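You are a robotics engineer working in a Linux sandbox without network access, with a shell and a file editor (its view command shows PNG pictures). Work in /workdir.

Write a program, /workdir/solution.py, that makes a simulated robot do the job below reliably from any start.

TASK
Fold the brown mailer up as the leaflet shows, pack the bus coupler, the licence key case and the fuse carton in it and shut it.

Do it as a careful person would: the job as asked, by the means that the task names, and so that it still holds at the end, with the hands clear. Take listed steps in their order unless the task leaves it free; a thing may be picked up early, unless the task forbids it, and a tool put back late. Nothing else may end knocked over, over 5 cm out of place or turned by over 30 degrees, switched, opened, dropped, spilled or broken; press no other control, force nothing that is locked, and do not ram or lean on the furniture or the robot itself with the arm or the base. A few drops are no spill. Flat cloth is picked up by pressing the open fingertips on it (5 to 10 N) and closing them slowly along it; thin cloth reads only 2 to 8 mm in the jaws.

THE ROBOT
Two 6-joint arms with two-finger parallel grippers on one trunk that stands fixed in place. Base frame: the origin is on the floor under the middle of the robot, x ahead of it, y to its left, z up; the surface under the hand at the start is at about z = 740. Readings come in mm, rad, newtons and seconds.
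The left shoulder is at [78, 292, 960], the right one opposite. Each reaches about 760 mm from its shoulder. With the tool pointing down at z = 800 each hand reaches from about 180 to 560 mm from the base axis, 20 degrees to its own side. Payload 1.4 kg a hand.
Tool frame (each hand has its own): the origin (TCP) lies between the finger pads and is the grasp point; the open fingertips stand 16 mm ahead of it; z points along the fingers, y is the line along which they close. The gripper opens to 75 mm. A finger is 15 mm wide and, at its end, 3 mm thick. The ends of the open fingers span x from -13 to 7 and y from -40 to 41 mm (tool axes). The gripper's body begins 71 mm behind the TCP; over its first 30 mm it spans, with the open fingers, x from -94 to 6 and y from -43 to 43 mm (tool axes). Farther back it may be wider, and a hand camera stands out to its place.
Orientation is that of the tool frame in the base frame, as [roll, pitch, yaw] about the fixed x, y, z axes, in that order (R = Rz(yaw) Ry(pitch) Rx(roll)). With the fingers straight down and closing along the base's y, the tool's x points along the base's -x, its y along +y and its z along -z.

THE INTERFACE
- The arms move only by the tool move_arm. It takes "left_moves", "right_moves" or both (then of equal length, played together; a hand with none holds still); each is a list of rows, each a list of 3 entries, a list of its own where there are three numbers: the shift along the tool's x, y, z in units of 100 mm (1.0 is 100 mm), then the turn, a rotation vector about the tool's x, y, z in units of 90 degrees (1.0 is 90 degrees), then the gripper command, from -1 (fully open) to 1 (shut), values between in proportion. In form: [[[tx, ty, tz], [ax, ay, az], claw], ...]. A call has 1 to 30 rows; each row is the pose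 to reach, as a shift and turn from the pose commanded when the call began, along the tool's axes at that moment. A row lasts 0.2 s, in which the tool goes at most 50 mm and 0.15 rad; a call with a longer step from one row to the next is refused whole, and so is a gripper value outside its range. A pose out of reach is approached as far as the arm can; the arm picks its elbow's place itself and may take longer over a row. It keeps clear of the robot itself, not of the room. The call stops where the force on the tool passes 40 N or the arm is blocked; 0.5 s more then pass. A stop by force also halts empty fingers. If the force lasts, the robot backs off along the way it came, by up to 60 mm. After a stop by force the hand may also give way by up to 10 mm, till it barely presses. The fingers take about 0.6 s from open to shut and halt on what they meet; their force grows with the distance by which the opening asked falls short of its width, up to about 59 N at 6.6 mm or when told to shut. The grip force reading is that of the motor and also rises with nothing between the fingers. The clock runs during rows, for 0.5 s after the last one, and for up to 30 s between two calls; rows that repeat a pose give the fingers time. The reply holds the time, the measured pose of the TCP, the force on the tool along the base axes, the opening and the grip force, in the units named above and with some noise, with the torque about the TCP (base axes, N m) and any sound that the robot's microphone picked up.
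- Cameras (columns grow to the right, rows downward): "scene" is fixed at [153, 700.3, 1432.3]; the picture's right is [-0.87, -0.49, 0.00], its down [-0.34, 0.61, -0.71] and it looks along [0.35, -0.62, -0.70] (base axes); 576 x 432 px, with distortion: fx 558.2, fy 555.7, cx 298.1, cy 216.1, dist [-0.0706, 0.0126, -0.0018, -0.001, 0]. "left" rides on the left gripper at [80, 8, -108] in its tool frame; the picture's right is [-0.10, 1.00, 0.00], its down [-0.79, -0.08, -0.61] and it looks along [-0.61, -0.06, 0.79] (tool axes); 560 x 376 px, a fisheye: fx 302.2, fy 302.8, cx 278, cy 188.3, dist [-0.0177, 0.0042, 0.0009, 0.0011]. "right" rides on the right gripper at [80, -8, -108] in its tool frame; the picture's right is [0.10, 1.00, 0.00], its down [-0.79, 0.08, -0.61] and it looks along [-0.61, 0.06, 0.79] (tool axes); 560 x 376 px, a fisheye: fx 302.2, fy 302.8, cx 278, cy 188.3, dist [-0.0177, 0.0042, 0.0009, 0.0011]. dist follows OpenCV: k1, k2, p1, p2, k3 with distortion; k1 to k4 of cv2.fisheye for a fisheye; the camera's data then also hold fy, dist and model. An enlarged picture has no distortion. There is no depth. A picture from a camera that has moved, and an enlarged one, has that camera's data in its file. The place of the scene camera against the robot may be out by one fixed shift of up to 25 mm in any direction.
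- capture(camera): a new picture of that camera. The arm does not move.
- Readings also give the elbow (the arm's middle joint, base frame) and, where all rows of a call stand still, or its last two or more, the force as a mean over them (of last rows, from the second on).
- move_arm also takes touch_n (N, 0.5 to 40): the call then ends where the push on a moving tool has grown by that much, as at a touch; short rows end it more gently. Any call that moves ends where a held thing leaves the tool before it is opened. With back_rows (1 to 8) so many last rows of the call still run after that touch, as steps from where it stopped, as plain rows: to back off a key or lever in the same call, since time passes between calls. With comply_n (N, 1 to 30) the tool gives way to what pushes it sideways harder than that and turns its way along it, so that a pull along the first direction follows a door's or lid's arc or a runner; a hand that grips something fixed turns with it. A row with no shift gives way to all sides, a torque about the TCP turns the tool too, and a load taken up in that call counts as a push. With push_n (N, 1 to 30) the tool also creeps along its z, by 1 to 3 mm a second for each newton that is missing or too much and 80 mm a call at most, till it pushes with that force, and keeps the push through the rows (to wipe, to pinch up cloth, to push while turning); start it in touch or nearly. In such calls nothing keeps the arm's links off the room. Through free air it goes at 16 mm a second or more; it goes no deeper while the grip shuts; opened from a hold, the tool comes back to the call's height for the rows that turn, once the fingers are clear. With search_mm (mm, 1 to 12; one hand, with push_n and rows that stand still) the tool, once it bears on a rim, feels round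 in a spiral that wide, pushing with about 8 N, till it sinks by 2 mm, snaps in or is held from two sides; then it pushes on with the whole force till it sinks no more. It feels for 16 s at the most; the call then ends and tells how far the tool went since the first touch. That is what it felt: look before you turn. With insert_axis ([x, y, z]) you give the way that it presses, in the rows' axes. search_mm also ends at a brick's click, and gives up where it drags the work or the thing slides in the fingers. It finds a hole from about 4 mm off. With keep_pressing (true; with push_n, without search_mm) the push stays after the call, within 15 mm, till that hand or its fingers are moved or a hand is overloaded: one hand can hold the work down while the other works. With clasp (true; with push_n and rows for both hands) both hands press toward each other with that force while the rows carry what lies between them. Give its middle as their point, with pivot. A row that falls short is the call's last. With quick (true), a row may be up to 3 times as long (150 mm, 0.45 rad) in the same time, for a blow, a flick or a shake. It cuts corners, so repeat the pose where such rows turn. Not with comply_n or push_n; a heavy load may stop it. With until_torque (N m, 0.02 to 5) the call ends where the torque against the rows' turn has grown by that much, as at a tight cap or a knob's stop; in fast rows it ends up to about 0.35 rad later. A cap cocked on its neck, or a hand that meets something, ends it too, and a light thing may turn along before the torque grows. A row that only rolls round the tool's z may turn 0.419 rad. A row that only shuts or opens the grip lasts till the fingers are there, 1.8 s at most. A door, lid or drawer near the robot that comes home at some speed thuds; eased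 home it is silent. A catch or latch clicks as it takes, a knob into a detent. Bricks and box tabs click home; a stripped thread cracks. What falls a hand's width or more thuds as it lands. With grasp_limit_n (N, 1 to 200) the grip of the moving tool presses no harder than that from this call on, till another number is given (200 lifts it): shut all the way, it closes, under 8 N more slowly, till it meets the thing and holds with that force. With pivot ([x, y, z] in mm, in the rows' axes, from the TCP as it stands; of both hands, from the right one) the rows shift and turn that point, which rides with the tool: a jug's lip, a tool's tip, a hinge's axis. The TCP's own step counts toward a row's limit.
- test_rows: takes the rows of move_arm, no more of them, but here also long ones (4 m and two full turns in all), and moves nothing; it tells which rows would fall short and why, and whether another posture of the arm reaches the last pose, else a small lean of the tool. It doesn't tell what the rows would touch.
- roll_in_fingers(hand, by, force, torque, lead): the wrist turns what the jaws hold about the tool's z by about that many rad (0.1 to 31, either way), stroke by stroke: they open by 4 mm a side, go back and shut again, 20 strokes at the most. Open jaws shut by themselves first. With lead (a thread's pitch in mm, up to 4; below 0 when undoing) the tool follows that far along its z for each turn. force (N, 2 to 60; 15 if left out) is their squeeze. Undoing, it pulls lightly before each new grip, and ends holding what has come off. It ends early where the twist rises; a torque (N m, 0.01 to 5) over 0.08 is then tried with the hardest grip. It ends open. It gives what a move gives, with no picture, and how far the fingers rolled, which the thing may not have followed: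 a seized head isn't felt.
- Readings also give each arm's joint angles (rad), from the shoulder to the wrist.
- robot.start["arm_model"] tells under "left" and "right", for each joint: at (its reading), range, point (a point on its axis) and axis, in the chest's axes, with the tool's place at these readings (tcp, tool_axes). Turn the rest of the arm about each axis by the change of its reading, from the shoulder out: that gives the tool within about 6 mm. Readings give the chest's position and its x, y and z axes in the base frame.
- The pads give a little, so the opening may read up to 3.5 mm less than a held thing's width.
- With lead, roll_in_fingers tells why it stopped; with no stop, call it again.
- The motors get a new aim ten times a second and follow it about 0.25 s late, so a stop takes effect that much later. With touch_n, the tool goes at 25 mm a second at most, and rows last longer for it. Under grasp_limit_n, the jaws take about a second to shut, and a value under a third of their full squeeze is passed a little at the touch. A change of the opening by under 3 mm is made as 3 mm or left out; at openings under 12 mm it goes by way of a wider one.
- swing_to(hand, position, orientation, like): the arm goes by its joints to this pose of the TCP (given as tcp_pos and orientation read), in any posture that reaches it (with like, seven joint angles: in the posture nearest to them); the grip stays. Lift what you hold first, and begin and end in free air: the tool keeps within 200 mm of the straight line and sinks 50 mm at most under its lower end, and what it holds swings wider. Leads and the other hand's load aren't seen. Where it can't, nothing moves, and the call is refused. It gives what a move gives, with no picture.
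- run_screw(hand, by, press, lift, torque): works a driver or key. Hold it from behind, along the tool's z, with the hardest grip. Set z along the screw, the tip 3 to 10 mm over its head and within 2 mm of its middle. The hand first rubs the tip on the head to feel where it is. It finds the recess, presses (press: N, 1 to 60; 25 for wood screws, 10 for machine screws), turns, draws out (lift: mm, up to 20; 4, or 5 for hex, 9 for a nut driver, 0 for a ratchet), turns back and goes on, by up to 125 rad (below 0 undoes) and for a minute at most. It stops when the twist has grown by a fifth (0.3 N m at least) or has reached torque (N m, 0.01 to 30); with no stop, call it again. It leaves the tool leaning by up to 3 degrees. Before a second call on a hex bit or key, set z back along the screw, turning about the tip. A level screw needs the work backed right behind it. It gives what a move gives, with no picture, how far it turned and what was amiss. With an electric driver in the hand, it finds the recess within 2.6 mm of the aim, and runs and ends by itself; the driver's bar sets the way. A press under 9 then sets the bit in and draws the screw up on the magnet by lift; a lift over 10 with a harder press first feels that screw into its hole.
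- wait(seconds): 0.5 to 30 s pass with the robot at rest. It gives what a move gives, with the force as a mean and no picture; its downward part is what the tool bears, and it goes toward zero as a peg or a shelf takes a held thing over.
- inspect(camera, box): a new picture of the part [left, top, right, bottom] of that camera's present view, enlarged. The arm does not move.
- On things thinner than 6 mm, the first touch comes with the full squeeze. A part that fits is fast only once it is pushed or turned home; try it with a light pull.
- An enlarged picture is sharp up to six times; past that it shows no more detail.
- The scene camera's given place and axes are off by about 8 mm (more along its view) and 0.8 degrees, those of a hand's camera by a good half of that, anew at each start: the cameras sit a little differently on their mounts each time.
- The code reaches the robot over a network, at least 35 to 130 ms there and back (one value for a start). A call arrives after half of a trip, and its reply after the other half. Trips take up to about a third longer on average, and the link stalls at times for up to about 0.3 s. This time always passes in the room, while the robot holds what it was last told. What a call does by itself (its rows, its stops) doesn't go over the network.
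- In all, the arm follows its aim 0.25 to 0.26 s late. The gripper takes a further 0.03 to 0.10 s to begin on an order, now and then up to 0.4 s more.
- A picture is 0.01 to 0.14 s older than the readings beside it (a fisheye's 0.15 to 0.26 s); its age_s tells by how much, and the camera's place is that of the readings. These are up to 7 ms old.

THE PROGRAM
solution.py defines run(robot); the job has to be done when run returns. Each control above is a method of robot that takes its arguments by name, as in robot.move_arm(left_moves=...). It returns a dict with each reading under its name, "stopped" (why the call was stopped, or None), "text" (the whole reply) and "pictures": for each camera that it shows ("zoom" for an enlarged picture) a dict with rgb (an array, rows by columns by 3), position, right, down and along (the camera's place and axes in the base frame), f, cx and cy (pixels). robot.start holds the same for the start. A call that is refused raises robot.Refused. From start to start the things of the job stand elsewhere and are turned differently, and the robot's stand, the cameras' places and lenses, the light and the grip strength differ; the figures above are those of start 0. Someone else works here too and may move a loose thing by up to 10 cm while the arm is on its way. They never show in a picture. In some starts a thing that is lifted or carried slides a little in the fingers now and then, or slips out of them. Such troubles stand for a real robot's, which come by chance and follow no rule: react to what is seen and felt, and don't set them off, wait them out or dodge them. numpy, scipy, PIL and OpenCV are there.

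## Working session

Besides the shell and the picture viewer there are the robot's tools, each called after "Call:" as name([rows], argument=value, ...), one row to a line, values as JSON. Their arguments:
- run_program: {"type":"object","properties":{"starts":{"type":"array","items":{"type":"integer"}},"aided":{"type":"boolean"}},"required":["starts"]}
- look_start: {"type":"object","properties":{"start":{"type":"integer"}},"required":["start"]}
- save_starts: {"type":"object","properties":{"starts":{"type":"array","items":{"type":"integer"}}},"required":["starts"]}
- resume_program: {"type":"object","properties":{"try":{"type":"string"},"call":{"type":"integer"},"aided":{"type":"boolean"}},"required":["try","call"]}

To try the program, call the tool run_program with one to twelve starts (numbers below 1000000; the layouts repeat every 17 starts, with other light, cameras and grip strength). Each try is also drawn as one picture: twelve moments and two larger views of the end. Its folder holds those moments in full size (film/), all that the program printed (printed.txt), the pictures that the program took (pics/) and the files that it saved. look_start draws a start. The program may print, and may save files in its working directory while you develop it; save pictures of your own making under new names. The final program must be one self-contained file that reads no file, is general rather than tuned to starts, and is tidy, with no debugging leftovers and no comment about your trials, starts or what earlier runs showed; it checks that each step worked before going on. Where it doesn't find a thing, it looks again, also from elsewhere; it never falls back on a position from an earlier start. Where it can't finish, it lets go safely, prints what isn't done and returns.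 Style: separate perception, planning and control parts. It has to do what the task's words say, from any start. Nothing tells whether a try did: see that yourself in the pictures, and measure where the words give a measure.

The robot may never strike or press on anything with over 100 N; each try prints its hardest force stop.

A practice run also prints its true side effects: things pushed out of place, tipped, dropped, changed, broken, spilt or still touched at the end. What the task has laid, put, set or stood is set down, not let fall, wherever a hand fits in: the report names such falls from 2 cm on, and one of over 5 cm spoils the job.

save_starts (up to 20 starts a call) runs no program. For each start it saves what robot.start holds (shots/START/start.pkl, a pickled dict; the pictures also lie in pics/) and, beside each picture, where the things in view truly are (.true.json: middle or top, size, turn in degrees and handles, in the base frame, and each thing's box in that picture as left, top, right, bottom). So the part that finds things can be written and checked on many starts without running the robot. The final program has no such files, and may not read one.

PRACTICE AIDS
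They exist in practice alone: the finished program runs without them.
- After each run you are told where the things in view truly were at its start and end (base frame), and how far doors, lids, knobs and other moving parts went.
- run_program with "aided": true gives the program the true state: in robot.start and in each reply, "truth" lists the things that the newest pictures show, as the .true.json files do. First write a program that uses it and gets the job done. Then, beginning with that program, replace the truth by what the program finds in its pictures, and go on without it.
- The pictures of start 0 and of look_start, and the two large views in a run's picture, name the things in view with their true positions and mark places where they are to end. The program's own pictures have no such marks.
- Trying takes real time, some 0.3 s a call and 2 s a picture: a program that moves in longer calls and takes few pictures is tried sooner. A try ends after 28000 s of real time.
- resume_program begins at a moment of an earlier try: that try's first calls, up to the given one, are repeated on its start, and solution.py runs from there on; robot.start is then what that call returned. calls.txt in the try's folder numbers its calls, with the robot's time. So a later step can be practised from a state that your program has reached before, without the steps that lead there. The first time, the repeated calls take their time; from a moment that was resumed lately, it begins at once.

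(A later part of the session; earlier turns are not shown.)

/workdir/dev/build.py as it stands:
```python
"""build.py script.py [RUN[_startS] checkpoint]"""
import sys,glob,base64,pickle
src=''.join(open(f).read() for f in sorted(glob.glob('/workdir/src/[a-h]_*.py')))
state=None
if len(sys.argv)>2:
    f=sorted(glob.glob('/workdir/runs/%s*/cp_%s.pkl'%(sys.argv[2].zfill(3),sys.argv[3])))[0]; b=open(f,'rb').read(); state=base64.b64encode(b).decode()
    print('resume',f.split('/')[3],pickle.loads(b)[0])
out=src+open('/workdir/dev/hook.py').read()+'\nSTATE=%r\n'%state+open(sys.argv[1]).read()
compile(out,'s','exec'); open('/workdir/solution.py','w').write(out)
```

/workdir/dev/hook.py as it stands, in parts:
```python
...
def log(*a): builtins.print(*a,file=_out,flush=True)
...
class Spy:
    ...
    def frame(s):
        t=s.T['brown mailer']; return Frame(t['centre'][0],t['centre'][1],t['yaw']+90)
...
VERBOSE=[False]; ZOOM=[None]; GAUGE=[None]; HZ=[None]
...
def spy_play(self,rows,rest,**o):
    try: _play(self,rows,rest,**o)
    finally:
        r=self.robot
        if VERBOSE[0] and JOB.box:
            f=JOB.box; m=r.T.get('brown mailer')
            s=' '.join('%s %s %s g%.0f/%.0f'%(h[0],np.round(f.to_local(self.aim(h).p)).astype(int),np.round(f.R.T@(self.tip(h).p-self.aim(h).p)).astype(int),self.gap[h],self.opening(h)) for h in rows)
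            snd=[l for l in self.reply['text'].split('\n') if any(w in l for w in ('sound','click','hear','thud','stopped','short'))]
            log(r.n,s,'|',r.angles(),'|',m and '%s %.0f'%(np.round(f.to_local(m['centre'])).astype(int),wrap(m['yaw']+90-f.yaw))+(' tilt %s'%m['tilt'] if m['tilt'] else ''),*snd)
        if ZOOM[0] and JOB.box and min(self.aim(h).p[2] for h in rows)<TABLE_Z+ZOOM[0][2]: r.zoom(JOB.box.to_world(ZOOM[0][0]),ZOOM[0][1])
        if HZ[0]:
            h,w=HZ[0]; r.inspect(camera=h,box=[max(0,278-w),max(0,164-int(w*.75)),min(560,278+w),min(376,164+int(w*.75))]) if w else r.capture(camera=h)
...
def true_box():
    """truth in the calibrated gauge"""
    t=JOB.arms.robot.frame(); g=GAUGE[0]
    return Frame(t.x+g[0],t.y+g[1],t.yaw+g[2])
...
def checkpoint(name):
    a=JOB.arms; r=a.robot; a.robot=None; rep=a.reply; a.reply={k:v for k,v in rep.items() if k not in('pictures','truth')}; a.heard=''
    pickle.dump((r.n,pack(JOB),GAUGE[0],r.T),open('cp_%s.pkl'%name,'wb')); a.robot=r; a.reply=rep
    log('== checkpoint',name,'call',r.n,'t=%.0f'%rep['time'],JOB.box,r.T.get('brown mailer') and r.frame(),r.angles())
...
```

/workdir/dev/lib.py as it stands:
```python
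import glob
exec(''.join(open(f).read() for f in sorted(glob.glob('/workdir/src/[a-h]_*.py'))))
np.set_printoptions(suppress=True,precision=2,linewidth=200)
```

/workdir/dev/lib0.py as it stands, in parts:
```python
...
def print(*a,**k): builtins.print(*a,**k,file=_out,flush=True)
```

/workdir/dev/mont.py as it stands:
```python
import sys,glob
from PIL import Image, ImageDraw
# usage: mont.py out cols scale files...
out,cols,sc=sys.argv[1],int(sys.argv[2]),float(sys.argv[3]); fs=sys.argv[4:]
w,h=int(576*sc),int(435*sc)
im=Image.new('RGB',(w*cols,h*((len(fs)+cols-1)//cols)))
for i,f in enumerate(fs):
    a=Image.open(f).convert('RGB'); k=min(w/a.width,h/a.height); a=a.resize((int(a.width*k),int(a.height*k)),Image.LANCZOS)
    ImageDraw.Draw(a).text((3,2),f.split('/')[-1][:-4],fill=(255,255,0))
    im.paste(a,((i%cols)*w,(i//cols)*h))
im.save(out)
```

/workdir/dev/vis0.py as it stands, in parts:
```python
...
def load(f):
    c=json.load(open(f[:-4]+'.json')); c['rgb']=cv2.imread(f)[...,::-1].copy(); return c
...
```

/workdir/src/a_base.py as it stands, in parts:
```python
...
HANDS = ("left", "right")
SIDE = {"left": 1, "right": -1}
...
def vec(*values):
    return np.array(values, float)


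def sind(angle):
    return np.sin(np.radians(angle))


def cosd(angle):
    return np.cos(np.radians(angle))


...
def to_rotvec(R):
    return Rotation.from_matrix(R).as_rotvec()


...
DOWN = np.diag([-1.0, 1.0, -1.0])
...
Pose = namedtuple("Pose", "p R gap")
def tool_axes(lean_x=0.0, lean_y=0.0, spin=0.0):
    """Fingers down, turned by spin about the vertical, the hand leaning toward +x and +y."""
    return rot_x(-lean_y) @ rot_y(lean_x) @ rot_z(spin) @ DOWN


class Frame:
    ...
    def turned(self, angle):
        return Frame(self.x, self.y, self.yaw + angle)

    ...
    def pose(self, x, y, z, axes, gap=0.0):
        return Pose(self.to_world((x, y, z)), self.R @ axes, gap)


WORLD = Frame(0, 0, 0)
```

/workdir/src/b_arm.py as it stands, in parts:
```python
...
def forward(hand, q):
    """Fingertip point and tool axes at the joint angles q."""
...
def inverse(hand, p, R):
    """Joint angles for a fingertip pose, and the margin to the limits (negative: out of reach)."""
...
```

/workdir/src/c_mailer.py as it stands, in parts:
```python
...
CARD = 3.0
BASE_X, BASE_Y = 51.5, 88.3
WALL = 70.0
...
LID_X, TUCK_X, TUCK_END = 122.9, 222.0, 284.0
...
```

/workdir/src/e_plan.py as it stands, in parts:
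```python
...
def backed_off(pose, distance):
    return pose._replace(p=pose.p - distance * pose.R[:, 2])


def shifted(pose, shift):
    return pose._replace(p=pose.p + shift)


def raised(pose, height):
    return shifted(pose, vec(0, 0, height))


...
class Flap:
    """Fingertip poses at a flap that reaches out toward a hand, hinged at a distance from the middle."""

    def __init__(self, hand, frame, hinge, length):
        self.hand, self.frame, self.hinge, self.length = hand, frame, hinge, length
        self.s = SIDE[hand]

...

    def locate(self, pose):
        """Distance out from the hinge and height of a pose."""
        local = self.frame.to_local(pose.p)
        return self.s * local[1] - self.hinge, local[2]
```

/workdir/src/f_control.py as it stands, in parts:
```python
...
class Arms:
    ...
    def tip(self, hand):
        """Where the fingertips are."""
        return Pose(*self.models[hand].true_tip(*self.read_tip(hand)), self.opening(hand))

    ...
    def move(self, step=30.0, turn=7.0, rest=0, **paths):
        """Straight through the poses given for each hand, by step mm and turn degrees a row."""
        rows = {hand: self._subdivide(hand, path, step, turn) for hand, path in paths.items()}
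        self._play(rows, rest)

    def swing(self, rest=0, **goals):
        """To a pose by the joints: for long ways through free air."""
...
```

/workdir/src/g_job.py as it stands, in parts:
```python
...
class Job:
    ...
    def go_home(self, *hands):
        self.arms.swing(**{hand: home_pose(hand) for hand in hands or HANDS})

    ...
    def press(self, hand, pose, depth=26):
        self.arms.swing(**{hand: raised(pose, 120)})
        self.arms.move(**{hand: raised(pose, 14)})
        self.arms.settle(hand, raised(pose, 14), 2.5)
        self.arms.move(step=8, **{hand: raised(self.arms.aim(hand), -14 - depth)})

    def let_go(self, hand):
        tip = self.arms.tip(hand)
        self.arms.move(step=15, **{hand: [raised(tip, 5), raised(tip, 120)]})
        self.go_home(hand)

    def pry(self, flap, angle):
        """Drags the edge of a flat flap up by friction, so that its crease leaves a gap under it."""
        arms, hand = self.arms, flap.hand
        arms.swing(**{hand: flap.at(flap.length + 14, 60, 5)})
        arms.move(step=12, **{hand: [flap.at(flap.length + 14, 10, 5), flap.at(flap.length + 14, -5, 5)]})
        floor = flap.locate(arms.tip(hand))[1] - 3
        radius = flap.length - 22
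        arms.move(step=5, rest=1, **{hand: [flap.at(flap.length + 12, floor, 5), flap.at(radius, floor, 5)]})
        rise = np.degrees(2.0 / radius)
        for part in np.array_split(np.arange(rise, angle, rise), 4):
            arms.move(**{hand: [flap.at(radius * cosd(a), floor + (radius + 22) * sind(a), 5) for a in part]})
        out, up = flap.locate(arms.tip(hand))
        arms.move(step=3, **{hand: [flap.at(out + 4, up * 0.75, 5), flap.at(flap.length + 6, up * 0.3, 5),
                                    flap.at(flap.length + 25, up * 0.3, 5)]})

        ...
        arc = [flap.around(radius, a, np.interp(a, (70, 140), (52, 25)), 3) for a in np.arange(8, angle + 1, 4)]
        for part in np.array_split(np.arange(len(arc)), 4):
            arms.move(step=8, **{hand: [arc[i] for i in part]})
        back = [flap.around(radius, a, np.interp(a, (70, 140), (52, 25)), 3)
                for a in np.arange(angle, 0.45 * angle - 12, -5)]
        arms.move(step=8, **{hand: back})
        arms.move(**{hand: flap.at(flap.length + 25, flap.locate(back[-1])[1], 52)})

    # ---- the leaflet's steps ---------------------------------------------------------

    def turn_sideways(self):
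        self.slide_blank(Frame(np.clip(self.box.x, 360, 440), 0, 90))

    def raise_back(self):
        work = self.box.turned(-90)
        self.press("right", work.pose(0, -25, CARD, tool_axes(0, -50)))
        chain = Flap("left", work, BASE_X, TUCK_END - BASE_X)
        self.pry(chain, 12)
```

```bash
cd /workdir/dev; python3 - <<'E'
s=open('../src/g_job.py').read()
a=s.index('    def pry(self'); b=s.index('    # ---- the leaflet')
s=s[:a]+'''    def scoop(self, flap, height):
        """Drags the edge of a flat flap up by friction and rolls the fingertips under it."""
        arms, hand, end = self.arms, flap.hand, flap.length
        arms.swing(**{hand: flap.at(end + 14, 100, 5)})
        arms.move(**{hand: flap.at(end + 12, 12, 5)})
        arms.move(step=8, **{hand: flap.at(end + 12, -14, 5)})
        table = flap.locate(arms.tip(hand))[1]
        arms.move(step=6, **{hand: [flap.at(end + 12, table, 5), flap.at(end - 24, table, 5),
                                    flap.at(end - 24, table - 14, 5)]})
        lift = [(-2, 5), (2, 5), (6, 5), (12, 5), (18, 5), (0.8 * height, 52), (height, 72)]
        arms.move(step=12, **{hand: [flap.at(np.sqrt(end**2 - up**2) - 20, table + up, lean) for up, lean in lift]})

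    def push_over(self, flap, approach, angle):
        """With the fingertips under a flap, takes it round to angle and lets it back gently."""
        def arc(angles):
            return [flap.around(52, a, np.interp(a, (55, 90, 140), (72, 45, 22)), 3) for a in angles]

        self.arms.move(step=10, **{flap.hand: [flap.around(radius, a, 72, 3) for radius, a in approach]})
        self.arms.move(step=8, **{flap.hand: arc(np.arange(55, 120, 7))})
        self.arms.move(step=8, **{flap.hand: arc(np.arange(120, angle + 1, 5))})
        self.arms.move(step=8, **{flap.hand: arc(np.arange(angle, 65, -6))})
        self.arms.move(**{flap.hand: [flap.at(70, 60, 50), flap.at(130, 130, 30)]})

'''+s[b:]
a=s.index('    def raise_back')
s=s[:a]+'''    def raise_back(self):
        work = self.box.turned(-90)
        self.press("right", work.pose(0, -32, CARD, tool_axes(0, -50)))
        chain = Flap("left", work, BASE_X, TUCK_END - BASE_X)
        self.scoop(chain, 60)
        self.push_over(chain, [(170, 26), (135, 40), (90, 48)], 160)
        self.go_home("left")
        self.let_go("right")

    def raise_front(self):
        work = self.box.turned(-90)
        self.press("left", work.pose(-55, 20, CARD, tool_axes(-36, 0)))
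        wall = Flap("right", work, BASE_X, WALL, along=-28)
        self.scoop(wall, 42)
        self.push_over(wall, [(52, 48)], 160)
        self.go_home("right")
        self.let_go("left")
'''
s=s.replace('''        self.arms.swing(**{hand: raised(pose, 120)})
        self.arms.move(**{hand: raised(pose, 14)})''','''        self.arms.swing(**{hand: backed_off(raised(pose, 40), 130)})
        self.arms.move(**{hand: [backed_off(raised(pose, 14), 30), raised(pose, 14)]})''')
s=s.replace("[raised(tip, 5), raised(tip, 120)]","[raised(tip, 5), backed_off(raised(tip, 10), 30), backed_off(raised(tip, 40), 130)]")
open('../src/g_job.py','w').write(s)
s=open('../src/e_plan.py').read()
a=s.index('    def __init__(self, hand, frame, hinge'); b=s.index('    def locate')
s=s[:a]+'''    def __init__(self, hand, frame, hinge, length, along=0.0):
        self.hand, self.frame, self.hinge, self.length, self.along = hand, frame, hinge, length, along
        self.s = SIDE[hand]

    def at(self, out, up, lean, gap=0.0):
        axes = tool_axes(np.interp(lean, (10, 70), (0, -22)), self.s * lean)
        return self.frame.pose(self.along, self.s * (self.hinge + out), up, axes, gap)

    def around(self, radius, angle, lean, behind=0.0):
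        """On the outer face of the flap, when it stands at angle."""
        return self.at(radius * cosd(angle) + behind * sind(angle),
                       CARD / 2 + radius * sind(angle) - behind * cosd(angle), lean)

'''+s[b:]
open('../src/e_plan.py','w').write(s)
E
cat > s2.py <<'E'
def script(job,spy):
    VERBOSE[0]=True; arms=job.arms
    ZOOM[0]=((60,0,80),200,100)
    job.raise_back(); checkpoint('back'); job.box=true_box()
    job.raise_front(); checkpoint('front')
E
python3 build.py s2.py 22 side
```

```text
resume 022_start14 95
```

Call:
resume_program(try="022_start14", call=95, aided=true)

```text
start 14: the program ran to its end; ended at 270 s after 55 calls; force stops 0; side effects: none; picture: runs/028_start14/film.png
truly, at the start (base frame, mm): brown mailer middle [437.0, -77.0, 741.0], turned -55.0 degrees; bus coupler middle [336.0, -365.0, 748.0], turned 114.0 degrees; brown mailer inside top [440.0, -74.0, 743.0], turned -55.0 degrees; licence key case middle [458.0, -339.0, 748.0], turned -165.0 degrees; fuse carton middle [471.0, 195.0, 748.0], turned -151.0 degrees; brown mailer right front ear middle [429.0, -214.0, 741.0], turned to -0.0 degrees (shut 90.0, open 0.0); brown mailer left inner wall middle [321.0, 87.0, 741.0], turned to -0.0 degrees (shut 90.0, open 0.0); brown mailer left wall top middle [343.0, 56.0, 741.0], turned to -0.0 degrees (shut 90.0, open 0.0); brown mailer left front ear middle [305.0, -38.0, 741.0], turned to -0.0 degrees (shut 90.0, open 0.0); brown mailer left outer wall middle [366.0, 25.0, 741.0], turned to -0.0 degrees (shut 90.0, open 0.0); brown mailer front wall middle [366.0, -127.0, 741.0], turned to 0.0 degrees (shut 90.0, open 0.0); brown mailer right outer wall middle [508.0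, -178.0, 741.0], turned to -0.0 degrees (shut 90.0, open 0.0); brown mailer right wall top middle [531.0, -210.0, 741.0], turned to -0.0 degrees (shut 90.0, open 0.0); brown mailer right inner wall middle [552.0, -241.0, 741.0], turned to -0.0 degrees (shut 90.0, open 0.0); brown mailer left back ear middle [445.0, 61.0, 741.0], turned to 0.0 degrees (shut 90.0, open 0.0); folded blue t-shirt middle [495.0, -562.0, 771.0], turned -89.0 degrees
truly, at the end (base frame, mm): brown mailer middle [467.0, -9.0, 741.0], turned -5.0 degrees; bus coupler middle [336.0, -365.0, 748.0], turned 114.0 degrees; brown mailer inside top [468.0, -5.0, 743.0], turned -5.0 degrees; licence key case middle [458.0, -339.0, 748.0], turned -165.0 degrees; fuse carton middle [367.0, 260.0, 748.0], turned 175.0 degrees; brown mailer left lid wing middle [379.0, 171.0, 742.0], turned to 0.2 degrees (shut 90.0, open 0.0); brown mailer tuck flap middle [489.0, 244.0, 742.0], turned to 0.8 degrees (shut 90.0, open 0.0); brown mailer left front ear middle [353.0, -85.0, 742.0], turned to 0.2 degrees (shut 90.0, open 0.0); earplugs middle [302.0, -610.0, 762.0], turned -90.0 degrees; brown mailer left back ear middle [367.0, 86.0, 742.0], turned to 0.1 degrees (shut 90.0, open 0.0); brown mailer lid middle [482.0, 163.0, 742.0], turned to -0.0 degrees (shut 90.0, open 0.0); folded blue t-shirt middle [495.0, -562.0, 771.0], turned -89.0 degrees; brown mailer front wall middle [460.0, -95.0, 742.0], turned to 0.3 degrees (shut 90.0, open 0.0); folded blue t-shirt middle [498.0, -558.0, 750.0], turned -91.0 degrees; brown mailer left inner wall middle [267.0, 8.0, 742.0], turned to -0.0 degrees (shut 90.0, open 0.0); brown mailer left wall top middle [305.0, 5.0, 742.0], turned to -0.0 degrees (shut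 90.0, open 0.0)
truly, parts that move: brown mailer right front ear turns from 90 (shut) to 0 (open) degrees: -0 at the start, -0 to 0.2 on the way, 0.2 at the end; brown mailer left inner wall turns from 90 (shut) to 0 (open) degrees: -0 at the start, -0 to -0 on the way, -0 at the end; brown mailer left wall top turns from 90 (shut) to 0 (open) degrees: -0 at the start, -0 to -0 on the way, -0 at the end; brown mailer left front ear turns from 90 (shut) to 0 (open) degrees: -0 at the start, -0 to 0.2 on the way, 0.2 at the end; brown mailer left outer wall turns from 90 (shut) to 0 (open) degrees: -0 at the start, -0 to 0.1 on the way, 0 at the end; brown mailer front wall turns from 90 (shut) to 0 (open) degrees: 0 at the start, 0 to 0.3 on the way, 0.3 at the end; brown mailer right outer wall turns from 90 (shut) to 0 (open) degrees: -0 at the start, -0 to -0 on the way, 0 at the end; brown mailer right wall top turns from 90 (shut) to 0 (open) degrees: -0 at the start, -0 to -0 on the way, 0 at the end
```

```bash
cd /workdir; cat runs/028_start14/out.txt; python3 dev/mont.py tmp/m.png 5 0.56 runs/028_start14/pics/*zoom.png
```

```text
96 r [-132    0  127] [-1  1  1] g0/0 |  | [-2 -3  2] -0
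97 r [-32   0  17] [0 1 2] g0/0 |  | [-2 -3  2] -0
100 r [-32   0 -23] [ 8 -4 26] g0/0 |  | [-1 -3  1] 1
102 l [298   0 100] [0 0 3] g0/0 |  | [-1 -3  1] 1
104 l [296   0  12] [ 0 -1  1] g0/0 |  | [-1 -3  1] 1
106 l [296   0 -14] [ 1 -1  9] g0/0 |  | [-1 -3  1] 1
108 l [260   0 -19] [28 -1 14] g0/0 |  | [-2 -3  1] 1
110 l [256   0  55] [-1  0  1] g0/0 |  | [-6 -4  1] -0
112 l [114   0  66] [0 1 2] g0/0 |  | [-6 -4  1] -0
114 l [30  0 49] [0 0 1] g0/0 |  | [-6 -4  1] -0
116 l [ 4  0 22] [0 0 3] g0/0 |  | [-6 -4  1] -0
118 l [72  0 49] [-1 -1  2] g0/0 |  | [-6 -4  1] -0
120 l [181   0 130] [-2  2  0] g0/0 |  | [-6 -4  1] -0
121 l [305 218 235] [-1 -1  0] g0/0 |  | [-6 -4  1] -0
122 r [-130   -6  119] [ 0  1 -2] g0/0 |  | [-6 -4  2] -0
123 r [-352  153  235] [ 1 -2  0] g0/0 |  | [-6 -4  2] -0
== checkpoint back call 123 t=230 (447.1, 5.4, 84.4 deg) (451.0, -1.0, 84.0 deg) 
124 l [ 20 131 148] [-2  1  0] g0/0 |  | [-2 -3  2] -0
125 l [20 55 17] [ 1  0 -1] g0/0 |  | [-2 -3  2] -0
127 l [ 20  55 -23] [-10 -15  28] g0/0 |  | [ -8 -16   1] 1
129 r [-135   28  100] [0 0 1] g0/0 |  | [ -8 -16   1] 1
131 r [-133   28   12] [ 2 -2  2] g0/0 |  | [ -8 -16   1] 1
133 r [-133   28  -14] [ 0 -1 12] g0/0 |  | [ -8 -16   1] 1
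135 r [-98  28 -16] [-30   0  14] g0/0 |  | [ -8 -16   1] 1
137 r [-87  28  40] [0 0 1] g0/0 |  | [ -7 -16   1] 1
139 r [-89  28  38] [0 1 1] g0/0 |  | [ -7 -17   1] 1
141 r [-30  28  49] [-1  0  1] g0/0 |  | [ -7 -17   1] 1
143 r [-4 28 22] [-10  -3  -1] g0/0 |  | [ -6 -19   1] 1
145 r [-72  28  49] [ 0 -2  1] g0/0 |  | [ -9 -20   1] 1
147 r [-181   28  130] [1 4 0] g0/0 |  | [ -9 -20   1] 1
148 r [-348  155  235] [ 1  3 -1] g0/0 |  | [ -9 -20   1] 1
149 l [  3 123 143] [ 0  1 -2] g0/0 |  | [ -9 -20   1] 1
150 l [309 219 235] [2 0 0] g0/0 |  | [ -9 -20   1] 1
== checkpoint front call 150 t=270 (448.1, 1.4, 84.4 deg) (467.0, -9.0, 85.0 deg) 
```

View /workdir/tmp/m.png

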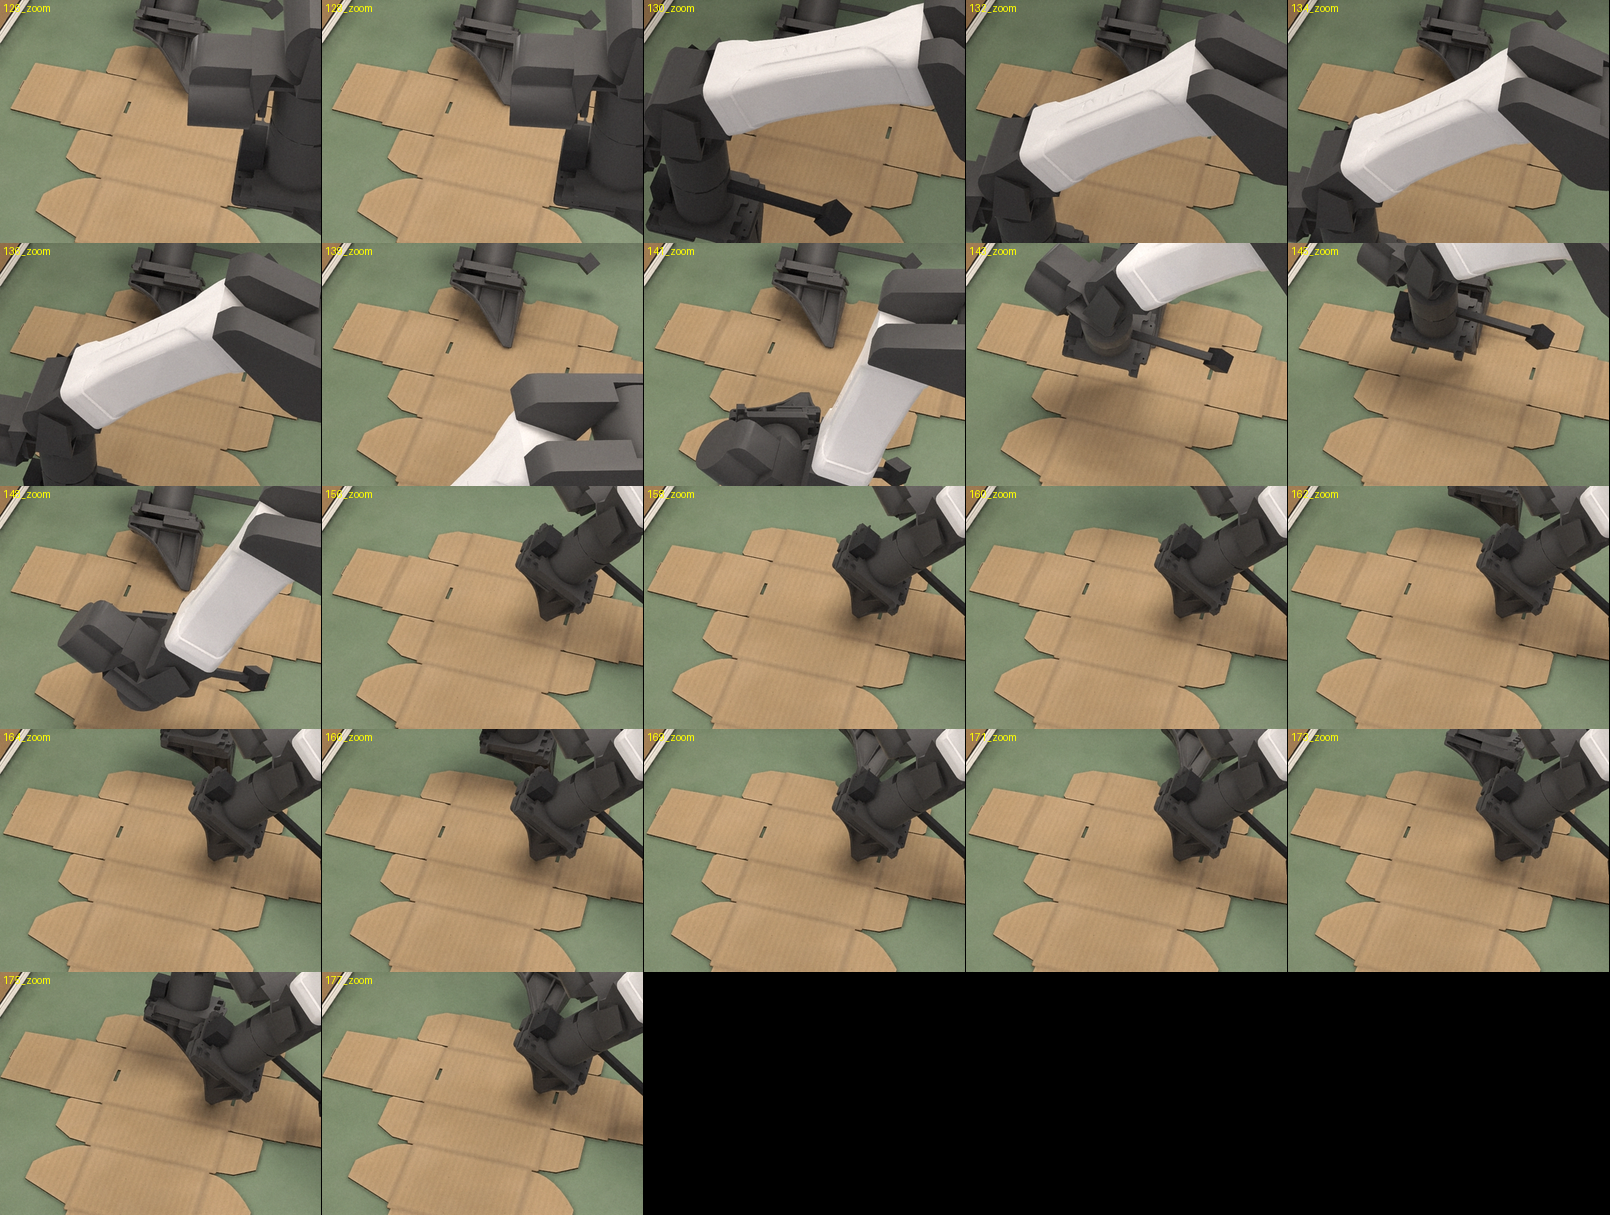

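```bash
cd /workdir/dev; python3 - <<'E'
s=open('hook.py').read()
s=s.replace("        r=self.robot\n","        r=self.robot\n        if r.L: r.L[-1][1]['cmd']={h:inverse(h,*self.sent[h])[0] for h in HANDS}\n")
open('hook.py','w').write(s)
E
cat > s3.py <<'E'
def script(job,spy):
    arms=job.arms; VERBOSE[0]=False
    P={'left':WORLD.pose(440,330,0,DOWN),'right':WORLD.pose(430,-220,0,DOWN)}
    def both(z,lx,ly,dx=0,dy=0,spin=0): return {h:Pose(P[h].p+vec(dx,SIDE[h]*dy,z),tool_axes(lx,SIDE[h]*ly,SIDE[h]*spin),0) for h in HANDS}
    arms.swing(**both(60,0,0))
    for lx,ly in [(0,0),(-10,45),(-30,0)]:
        arms.move(rest=2,**both(20,lx,ly))
        for z,dx,dy in [(-10,0,0),(-30,0,0),(-30,20,0),(-30,-20,0),(-30,0,20),(-30,0,-20),(-15,0,0),(-5,0,0),(10,0,0)]:
            arms.move(step=10,rest=2,**both(z,lx,ly,dx,dy))
    for d in [(10,0,0),(0,10,0),(0,0,10)]:
        for k in (1,2,1,0,-1,0): arms.move(rest=2,**{h:shifted(p,k*vec(*d)) for h,p in both(40,0,5).items()})
    arms.move(rest=2,**both(60,0,0))
E
python3 build.py s3.py 22 side
```

```text
resume 022_start14 95
```

Call:
resume_program(try="022_start14", call=95)

```text
start 14: the program ran to its end; ended at 229 s after 25 calls; force stops 1, the hardest at 40 N; side effects: none; picture: runs/029_start14/film.png
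truly, at the start (base frame, mm): brown mailer middle [437.0, -77.0, 741.0], turned -55.0 degrees; bus coupler middle [336.0, -365.0, 748.0], turned 114.0 degrees; brown mailer inside top [440.0, -74.0, 743.0], turned -55.0 degrees; licence key case middle [458.0, -339.0, 748.0], turned -165.0 degrees; fuse carton middle [471.0, 195.0, 748.0], turned -151.0 degrees; brown mailer right front ear middle [429.0, -214.0, 741.0], turned to -0.0 degrees (shut 90.0, open 0.0); brown mailer left inner wall middle [321.0, 87.0, 741.0], turned to -0.0 degrees (shut 90.0, open 0.0); brown mailer left wall top middle [343.0, 56.0, 741.0], turned to -0.0 degrees (shut 90.0, open 0.0); brown mailer left front ear middle [305.0, -38.0, 741.0], turned to -0.0 degrees (shut 90.0, open 0.0); brown mailer left outer wall middle [366.0, 25.0, 741.0], turned to -0.0 degrees (shut 90.0, open 0.0); brown mailer front wall middle [366.0, -127.0, 741.0], turned to 0.0 degrees (shut 90.0, open 0.0); brown mailer right outer wall middle [508.0, -178.0, 741.0], turned to -0.0 degrees (shut 90.0, open 0.0); brown mailer right wall top middle [531.0, -210.0, 741.0], turned to -0.0 degrees (shut 90.0, open 0.0); brown mailer right inner wall middle [552.0, -241.0, 741.0], turned to -0.0 degrees (shut 90.0, open 0.0); brown mailer left back ear middle [445.0, 61.0, 741.0], turned to 0.0 degrees (shut 90.0, open 0.0); folded blue t-shirt middle [495.0, -562.0, 771.0], turned -89.0 degrees
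truly, at the end (base frame, mm): brown mailer middle [450.0, 3.0, 742.0], turned -6.0 degrees; bus coupler middle [336.0, -365.0, 748.0], turned 114.0 degrees; brown mailer inside top [450.0, 7.0, 743.0], turned -6.0 degrees; licence key case middle [458.0, -339.0, 748.0], turned -165.0 degrees; fuse carton middle [367.0, 260.0, 748.0], turned 174.0 degrees; brown mailer tuck flap middle [474.0, 256.0, 742.0], turned to 0.0 degrees (shut 90.0, open 0.0); brown mailer front wall middle [441.0, -83.0, 741.0], turned to -0.0 degrees (shut 90.0, open 0.0); brown mailer lid middle [466.0, 175.0, 742.0], turned to 0.0 degrees (shut 90.0, open 0.0); brown mailer left lid wing middle [364.0, 184.0, 742.0], turned to 0.2 degrees (shut 90.0, open 0.0); brown mailer right front ear middle [549.0, -92.0, 742.0], turned to 0.1 degrees (shut 90.0, open 0.0); brown mailer left front ear middle [334.0, -72.0, 742.0], turned to 0.2 degrees (shut 90.0, open 0.0); black terminal plug middle [565.0, 482.0, 751.0], turned -96.0 degrees; brown mailer right lid wing middle [569.0, 164.0, 742.0], turned to 0.1 degrees (shut 90.0, open 0.0); brown mailer back wall middle [458.0, 90.0, 741.0], turned to -0.0 degrees (shut 90.0, open 0.0); brown mailer left back ear middle [351.0, 99.0, 742.0], turned to 0.1 degrees (shut 90.0, open 0.0); yellow plug-in fuse middle [545.0, 550.0, 754.0], turned -98.0 degrees
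truly, parts that move: brown mailer right front ear turns from 90 (shut) to 0 (open) degrees: -0 at the start, -0 to 0.1 on the way, 0.1 at the end; brown mailer left inner wall turns from 90 (shut) to 0 (open) degrees: -0 at the start, -0 to -0 on the way, 0 at the end; brown mailer left wall top turns from 90 (shut) to 0 (open) degrees: -0 at the start, -0 to -0 on the way, 0 at the end; brown mailer left front ear turns from 90 (shut) to 0 (open) degrees: -0 at the start, -0 to 0.2 on the way, 0.2 at the end; brown mailer left outer wall turns from 90 (shut) to 0 (open) degrees: -0 at the start, -0 to -0 on the way, -0 at the end; brown mailer front wall turns from 90 (shut) to 0 (open) degrees: 0 at the start, 0 to 0 on the way, -0 at the end; brown mailer right outer wall turns from 90 (shut) to 0 (open) degrees: -0 at the start, -0 to -0 on the way, -0 at the end; brown mailer right wall top turns from 90 (shut) to 0 (open) degrees: -0 at the start, -0 to -0 on the way, -0 at the end
```

```bash
cd /workdir/dev; cat ../runs/029*/out.txt; cat > t_k.py <<'E'
exec(open('/workdir/dev/lib.py').read())
import pickle,sys
L=pickle.load(open(glob.glob('/workdir/runs/%s*/log.pkl'%sys.argv[1])[0],'rb'))
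def jac(h,q):
    p,R=forward(h,q); p=p-16*R[:,2]; J=[]
    for d in np.eye(6)*1e-4:
        a,B=forward(h,q+d); a=a-16*B[:,2]; J.append(np.r_[(a-p)/1e-4/1000,to_rotvec(B@R.T)/1e-4])
    return np.array(J).T
for h in HANDS:
    D=[];T=[]
    for n,r in L:
        if 'cmd' not in r: continue
        R=Rotation.from_euler('xyz',r[h+'_orientation']).as_matrix(); q=inverse(h,vec(*r[h+'_tcp_pos'])+16*R[:,2],R)[0]
        D.append(r['cmd'][h]-q); T.append(-jac(h,q).T@np.r_[r[h+'_force'],r[h+'_moment']])
        if h=='left': print(n,np.degrees(D[-1]),T[-1],r[h+'_force'])
    D,T=np.array(D),np.array(T)
    for j in range(6):
        k=np.polyfit(D[:,j],T[:,j],1); print(h,j,k,'res %.3f'%np.std(T[:,j]-np.polyval(k,D[:,j])),'range',np.std(T[:,j]).round(2))
E
python3 t_k.py 029
```

```text
Traceback (most recent call last):
  File "solution.py", line 878, in run
    try: script(JOB,spy)
         ~~~~~~^^^^^^^^^
  File "solution.py", line 891, in script
    arms.move(step=10,rest=2,**both(z,lx,ly,dx,dy))
    ~~~~~~~~~^^^^^^^^^^^^^^^^^^^^^^^^^^^^^^^^^^^^^^
  File "solution.py", line 599, in move
    self._play(rows, rest)
    ~~~~~~~~~~^^^^^^^^^^^^
  File "solution.py", line 836, in spy_play
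    try: _play(self,rows,rest,**o)
         ~~~~~^^^^^^^^^^^^^^^^^^^^
  File "solution.py", line 651, in _play
    raise Stopped(self.reply["stopped"] or "a pose was out of reach")
<run_path>.Stopped: stopped in row 3 (right hand): the force on the tool passed its limit at 40 N (the readings are from after the stop); the commanded pose is now the measured one

96 [ 0.3   0.46 -0.08 -0.38 -0.1   0.3 ] [ 0.13 -0.51 -1.69 -1.35 -0.01 -0.01] [-5.4, -0.1, 0.7]
97 [ 0.28  0.45 -0.01 -0.16  0.03  0.28] [ 0.14  0.14 -0.32 -0.37 -0.07  0.03] [-1.5, 0.3, 1.0]
98 [ 0.11  0.87  0.07 -0.59 -0.08  0.11] [ 0.19  0.97  0.22 -0.3  -0.07  0.05] [-0.9, 0.5, 3.0]
99 [ 0.07  3.13  0.74 -3.81 -0.09  0.07] [ 0.13  3.21  0.41 -1.38  0.    0.  ] [-3.7, 0.1, 10.8]
100 [ 0.23  2.97 -0.08 -6.73 -0.09  0.23] [ 0.53  3.25  0.31 -1.58 -0.18  0.05] [-4.1, 1.1, 10.9]
101 [-0.06  3.07  1.91 -1.42 -0.17 -0.07] [ 0.1   4.8   2.61 -0.12 -0.02 -0.01] [1.1, 0.3, 12.5]
102 [-1.02  3.19  0.53 -3.97  2.41 -1.12] [-1.18  3.81  1.01 -1.17  0.55 -0.21] [-2.1, -3.3, 11.8]
103 [ 1.13  2.97  0.95 -3.83 -3.37  1.13] [ 1.32  4.23  2.07 -0.42 -0.63  0.23] [0.5, 3.6, 11.3]
104 [-0.25  1.37  0.3  -1.42 -1.29 -0.14] [ 0.3   1.89  0.93 -0.17 -0.19  0.03] [0.2, 0.8, 5.0]
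105 [-0.28  0.22  0.01  0.02 -1.29 -0.16] [-0.04  0.51  1.21  0.84 -0.06 -0.02] [3.5, 0.1, -0.5]
106 [-0.25 -0.28 -0.3   0.22 -0.63 -0.13] [ 0.02 -0.37 -0.35 -0.11 -0.06  0.  ] [-0.7, 0.0, -0.7]
107 [-0.1   0.52 -0.57  0.57 -0.12 -0.19] [-0.22 -0.07 -0.34 -0.25  0.05 -0.04] [-1.0, -0.7, 0.4]
108 [ 0.    1.04 -0.36 -0.91  0.16 -0.23] [-0.39  0.48 -0.49 -0.67  0.25 -0.13] [-2.1, -1.2, 2.8]
109 [ 0.63  2.46  0.27 -4.25  2.07 -0.91] [ 0.81  2.29  0.1  -1.1   0.41 -0.15] [-3.7, 2.0, 8.1]
110 [ 1.36  2.18 -0.91 -7.38  1.36 -0.97] [ 1.7   1.83 -0.63 -1.6   0.06 -0.12] [-6.7, 3.9, 8.1]
111 [ 0.39  2.28  1.05 -0.59  4.18 -1.5 ] [ 0.86  3.1   1.83 -0.05  0.73 -0.25] [1.9, 2.4, 7.5]
112 [-0.63  1.64 -0.45 -3.78  4.69 -1.98] [-1.07  1.46 -0.14 -0.95  0.92 -0.36] [-1.0, -3.0, 5.7]
113 [ 2.65  2.71  0.64 -4.1   1.42 -0.68] [ 3.8   4.06  1.87 -0.51  0.14 -0.07] [-2.3, 9.9, 10.9]
114 [ 0.03  1.56 -0.83 -0.53  1.39 -1.02] [-0.26  0.61 -0.52 -0.78  0.34 -0.16] [-2.5, -0.9, 3.4]
115 [ 0.06  0.13 -0.28  0.07  1.19 -0.43] [-0.07  0.13 -0.14 -0.19  0.19 -0.07] [-0.6, -0.4, 0.8]
116 [ 0.06 -0.22 -0.27  0.36  0.67 -0.21] [0.11 0.02 0.27 0.23 0.01 0.02] [0.9, 0.3, -0.5]
117 [ 0.23 -0.19  0.32 -0.6   0.39  0.11] [ 0.25 -0.09  0.19  0.14 -0.1   0.01] [0.8, 0.7, -0.7]
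118 [ 0.21  1.66  0.25 -1.74  0.34  0.12] [ 0.01  2.34  0.17 -0.29  0.06 -0.02] [-4.3, -0.3, 9.0]
119 [ 0.12  5.44  0.28 -5.49  0.21  0.09] [ 0.44  7.    0.32 -0.93  0.02 -0.01] [-13.5, 0.2, 27.2]
120 [0. 0. 0. 0. 0. 0.] [ 0.08  0.91  0.8   0.29 -0.03  0.02] [0.8, 0.3, 2.2]
left 0 [75.38  0.03] res 0.251 range 0.93
left 1 [72.87 -0.18] res 0.606 range 1.89
left 2 [72.62  0.23] res 0.561 range 0.96
left 3 [11.33 -0.11] res 0.411 range 0.61
left 4 [10.31 -0.  ] res 0.100 range 0.31
left 5 [9.77 0.  ] res 0.035 range 0.12
right 0 [67.81 -0.08] res 0.278 range 1.1
right 1 [63.99  0.24] res 0.623 range 1.95
right 2 [94.07 -0.01] res 0.409 range 0.96
right 3 [12.44  0.06] res 0.325 range 0.62
right 4 [10.01 -0.02] res 0.141 range 0.4
right 5 [10.77  0.  ] res 0.055 range 0.12
```

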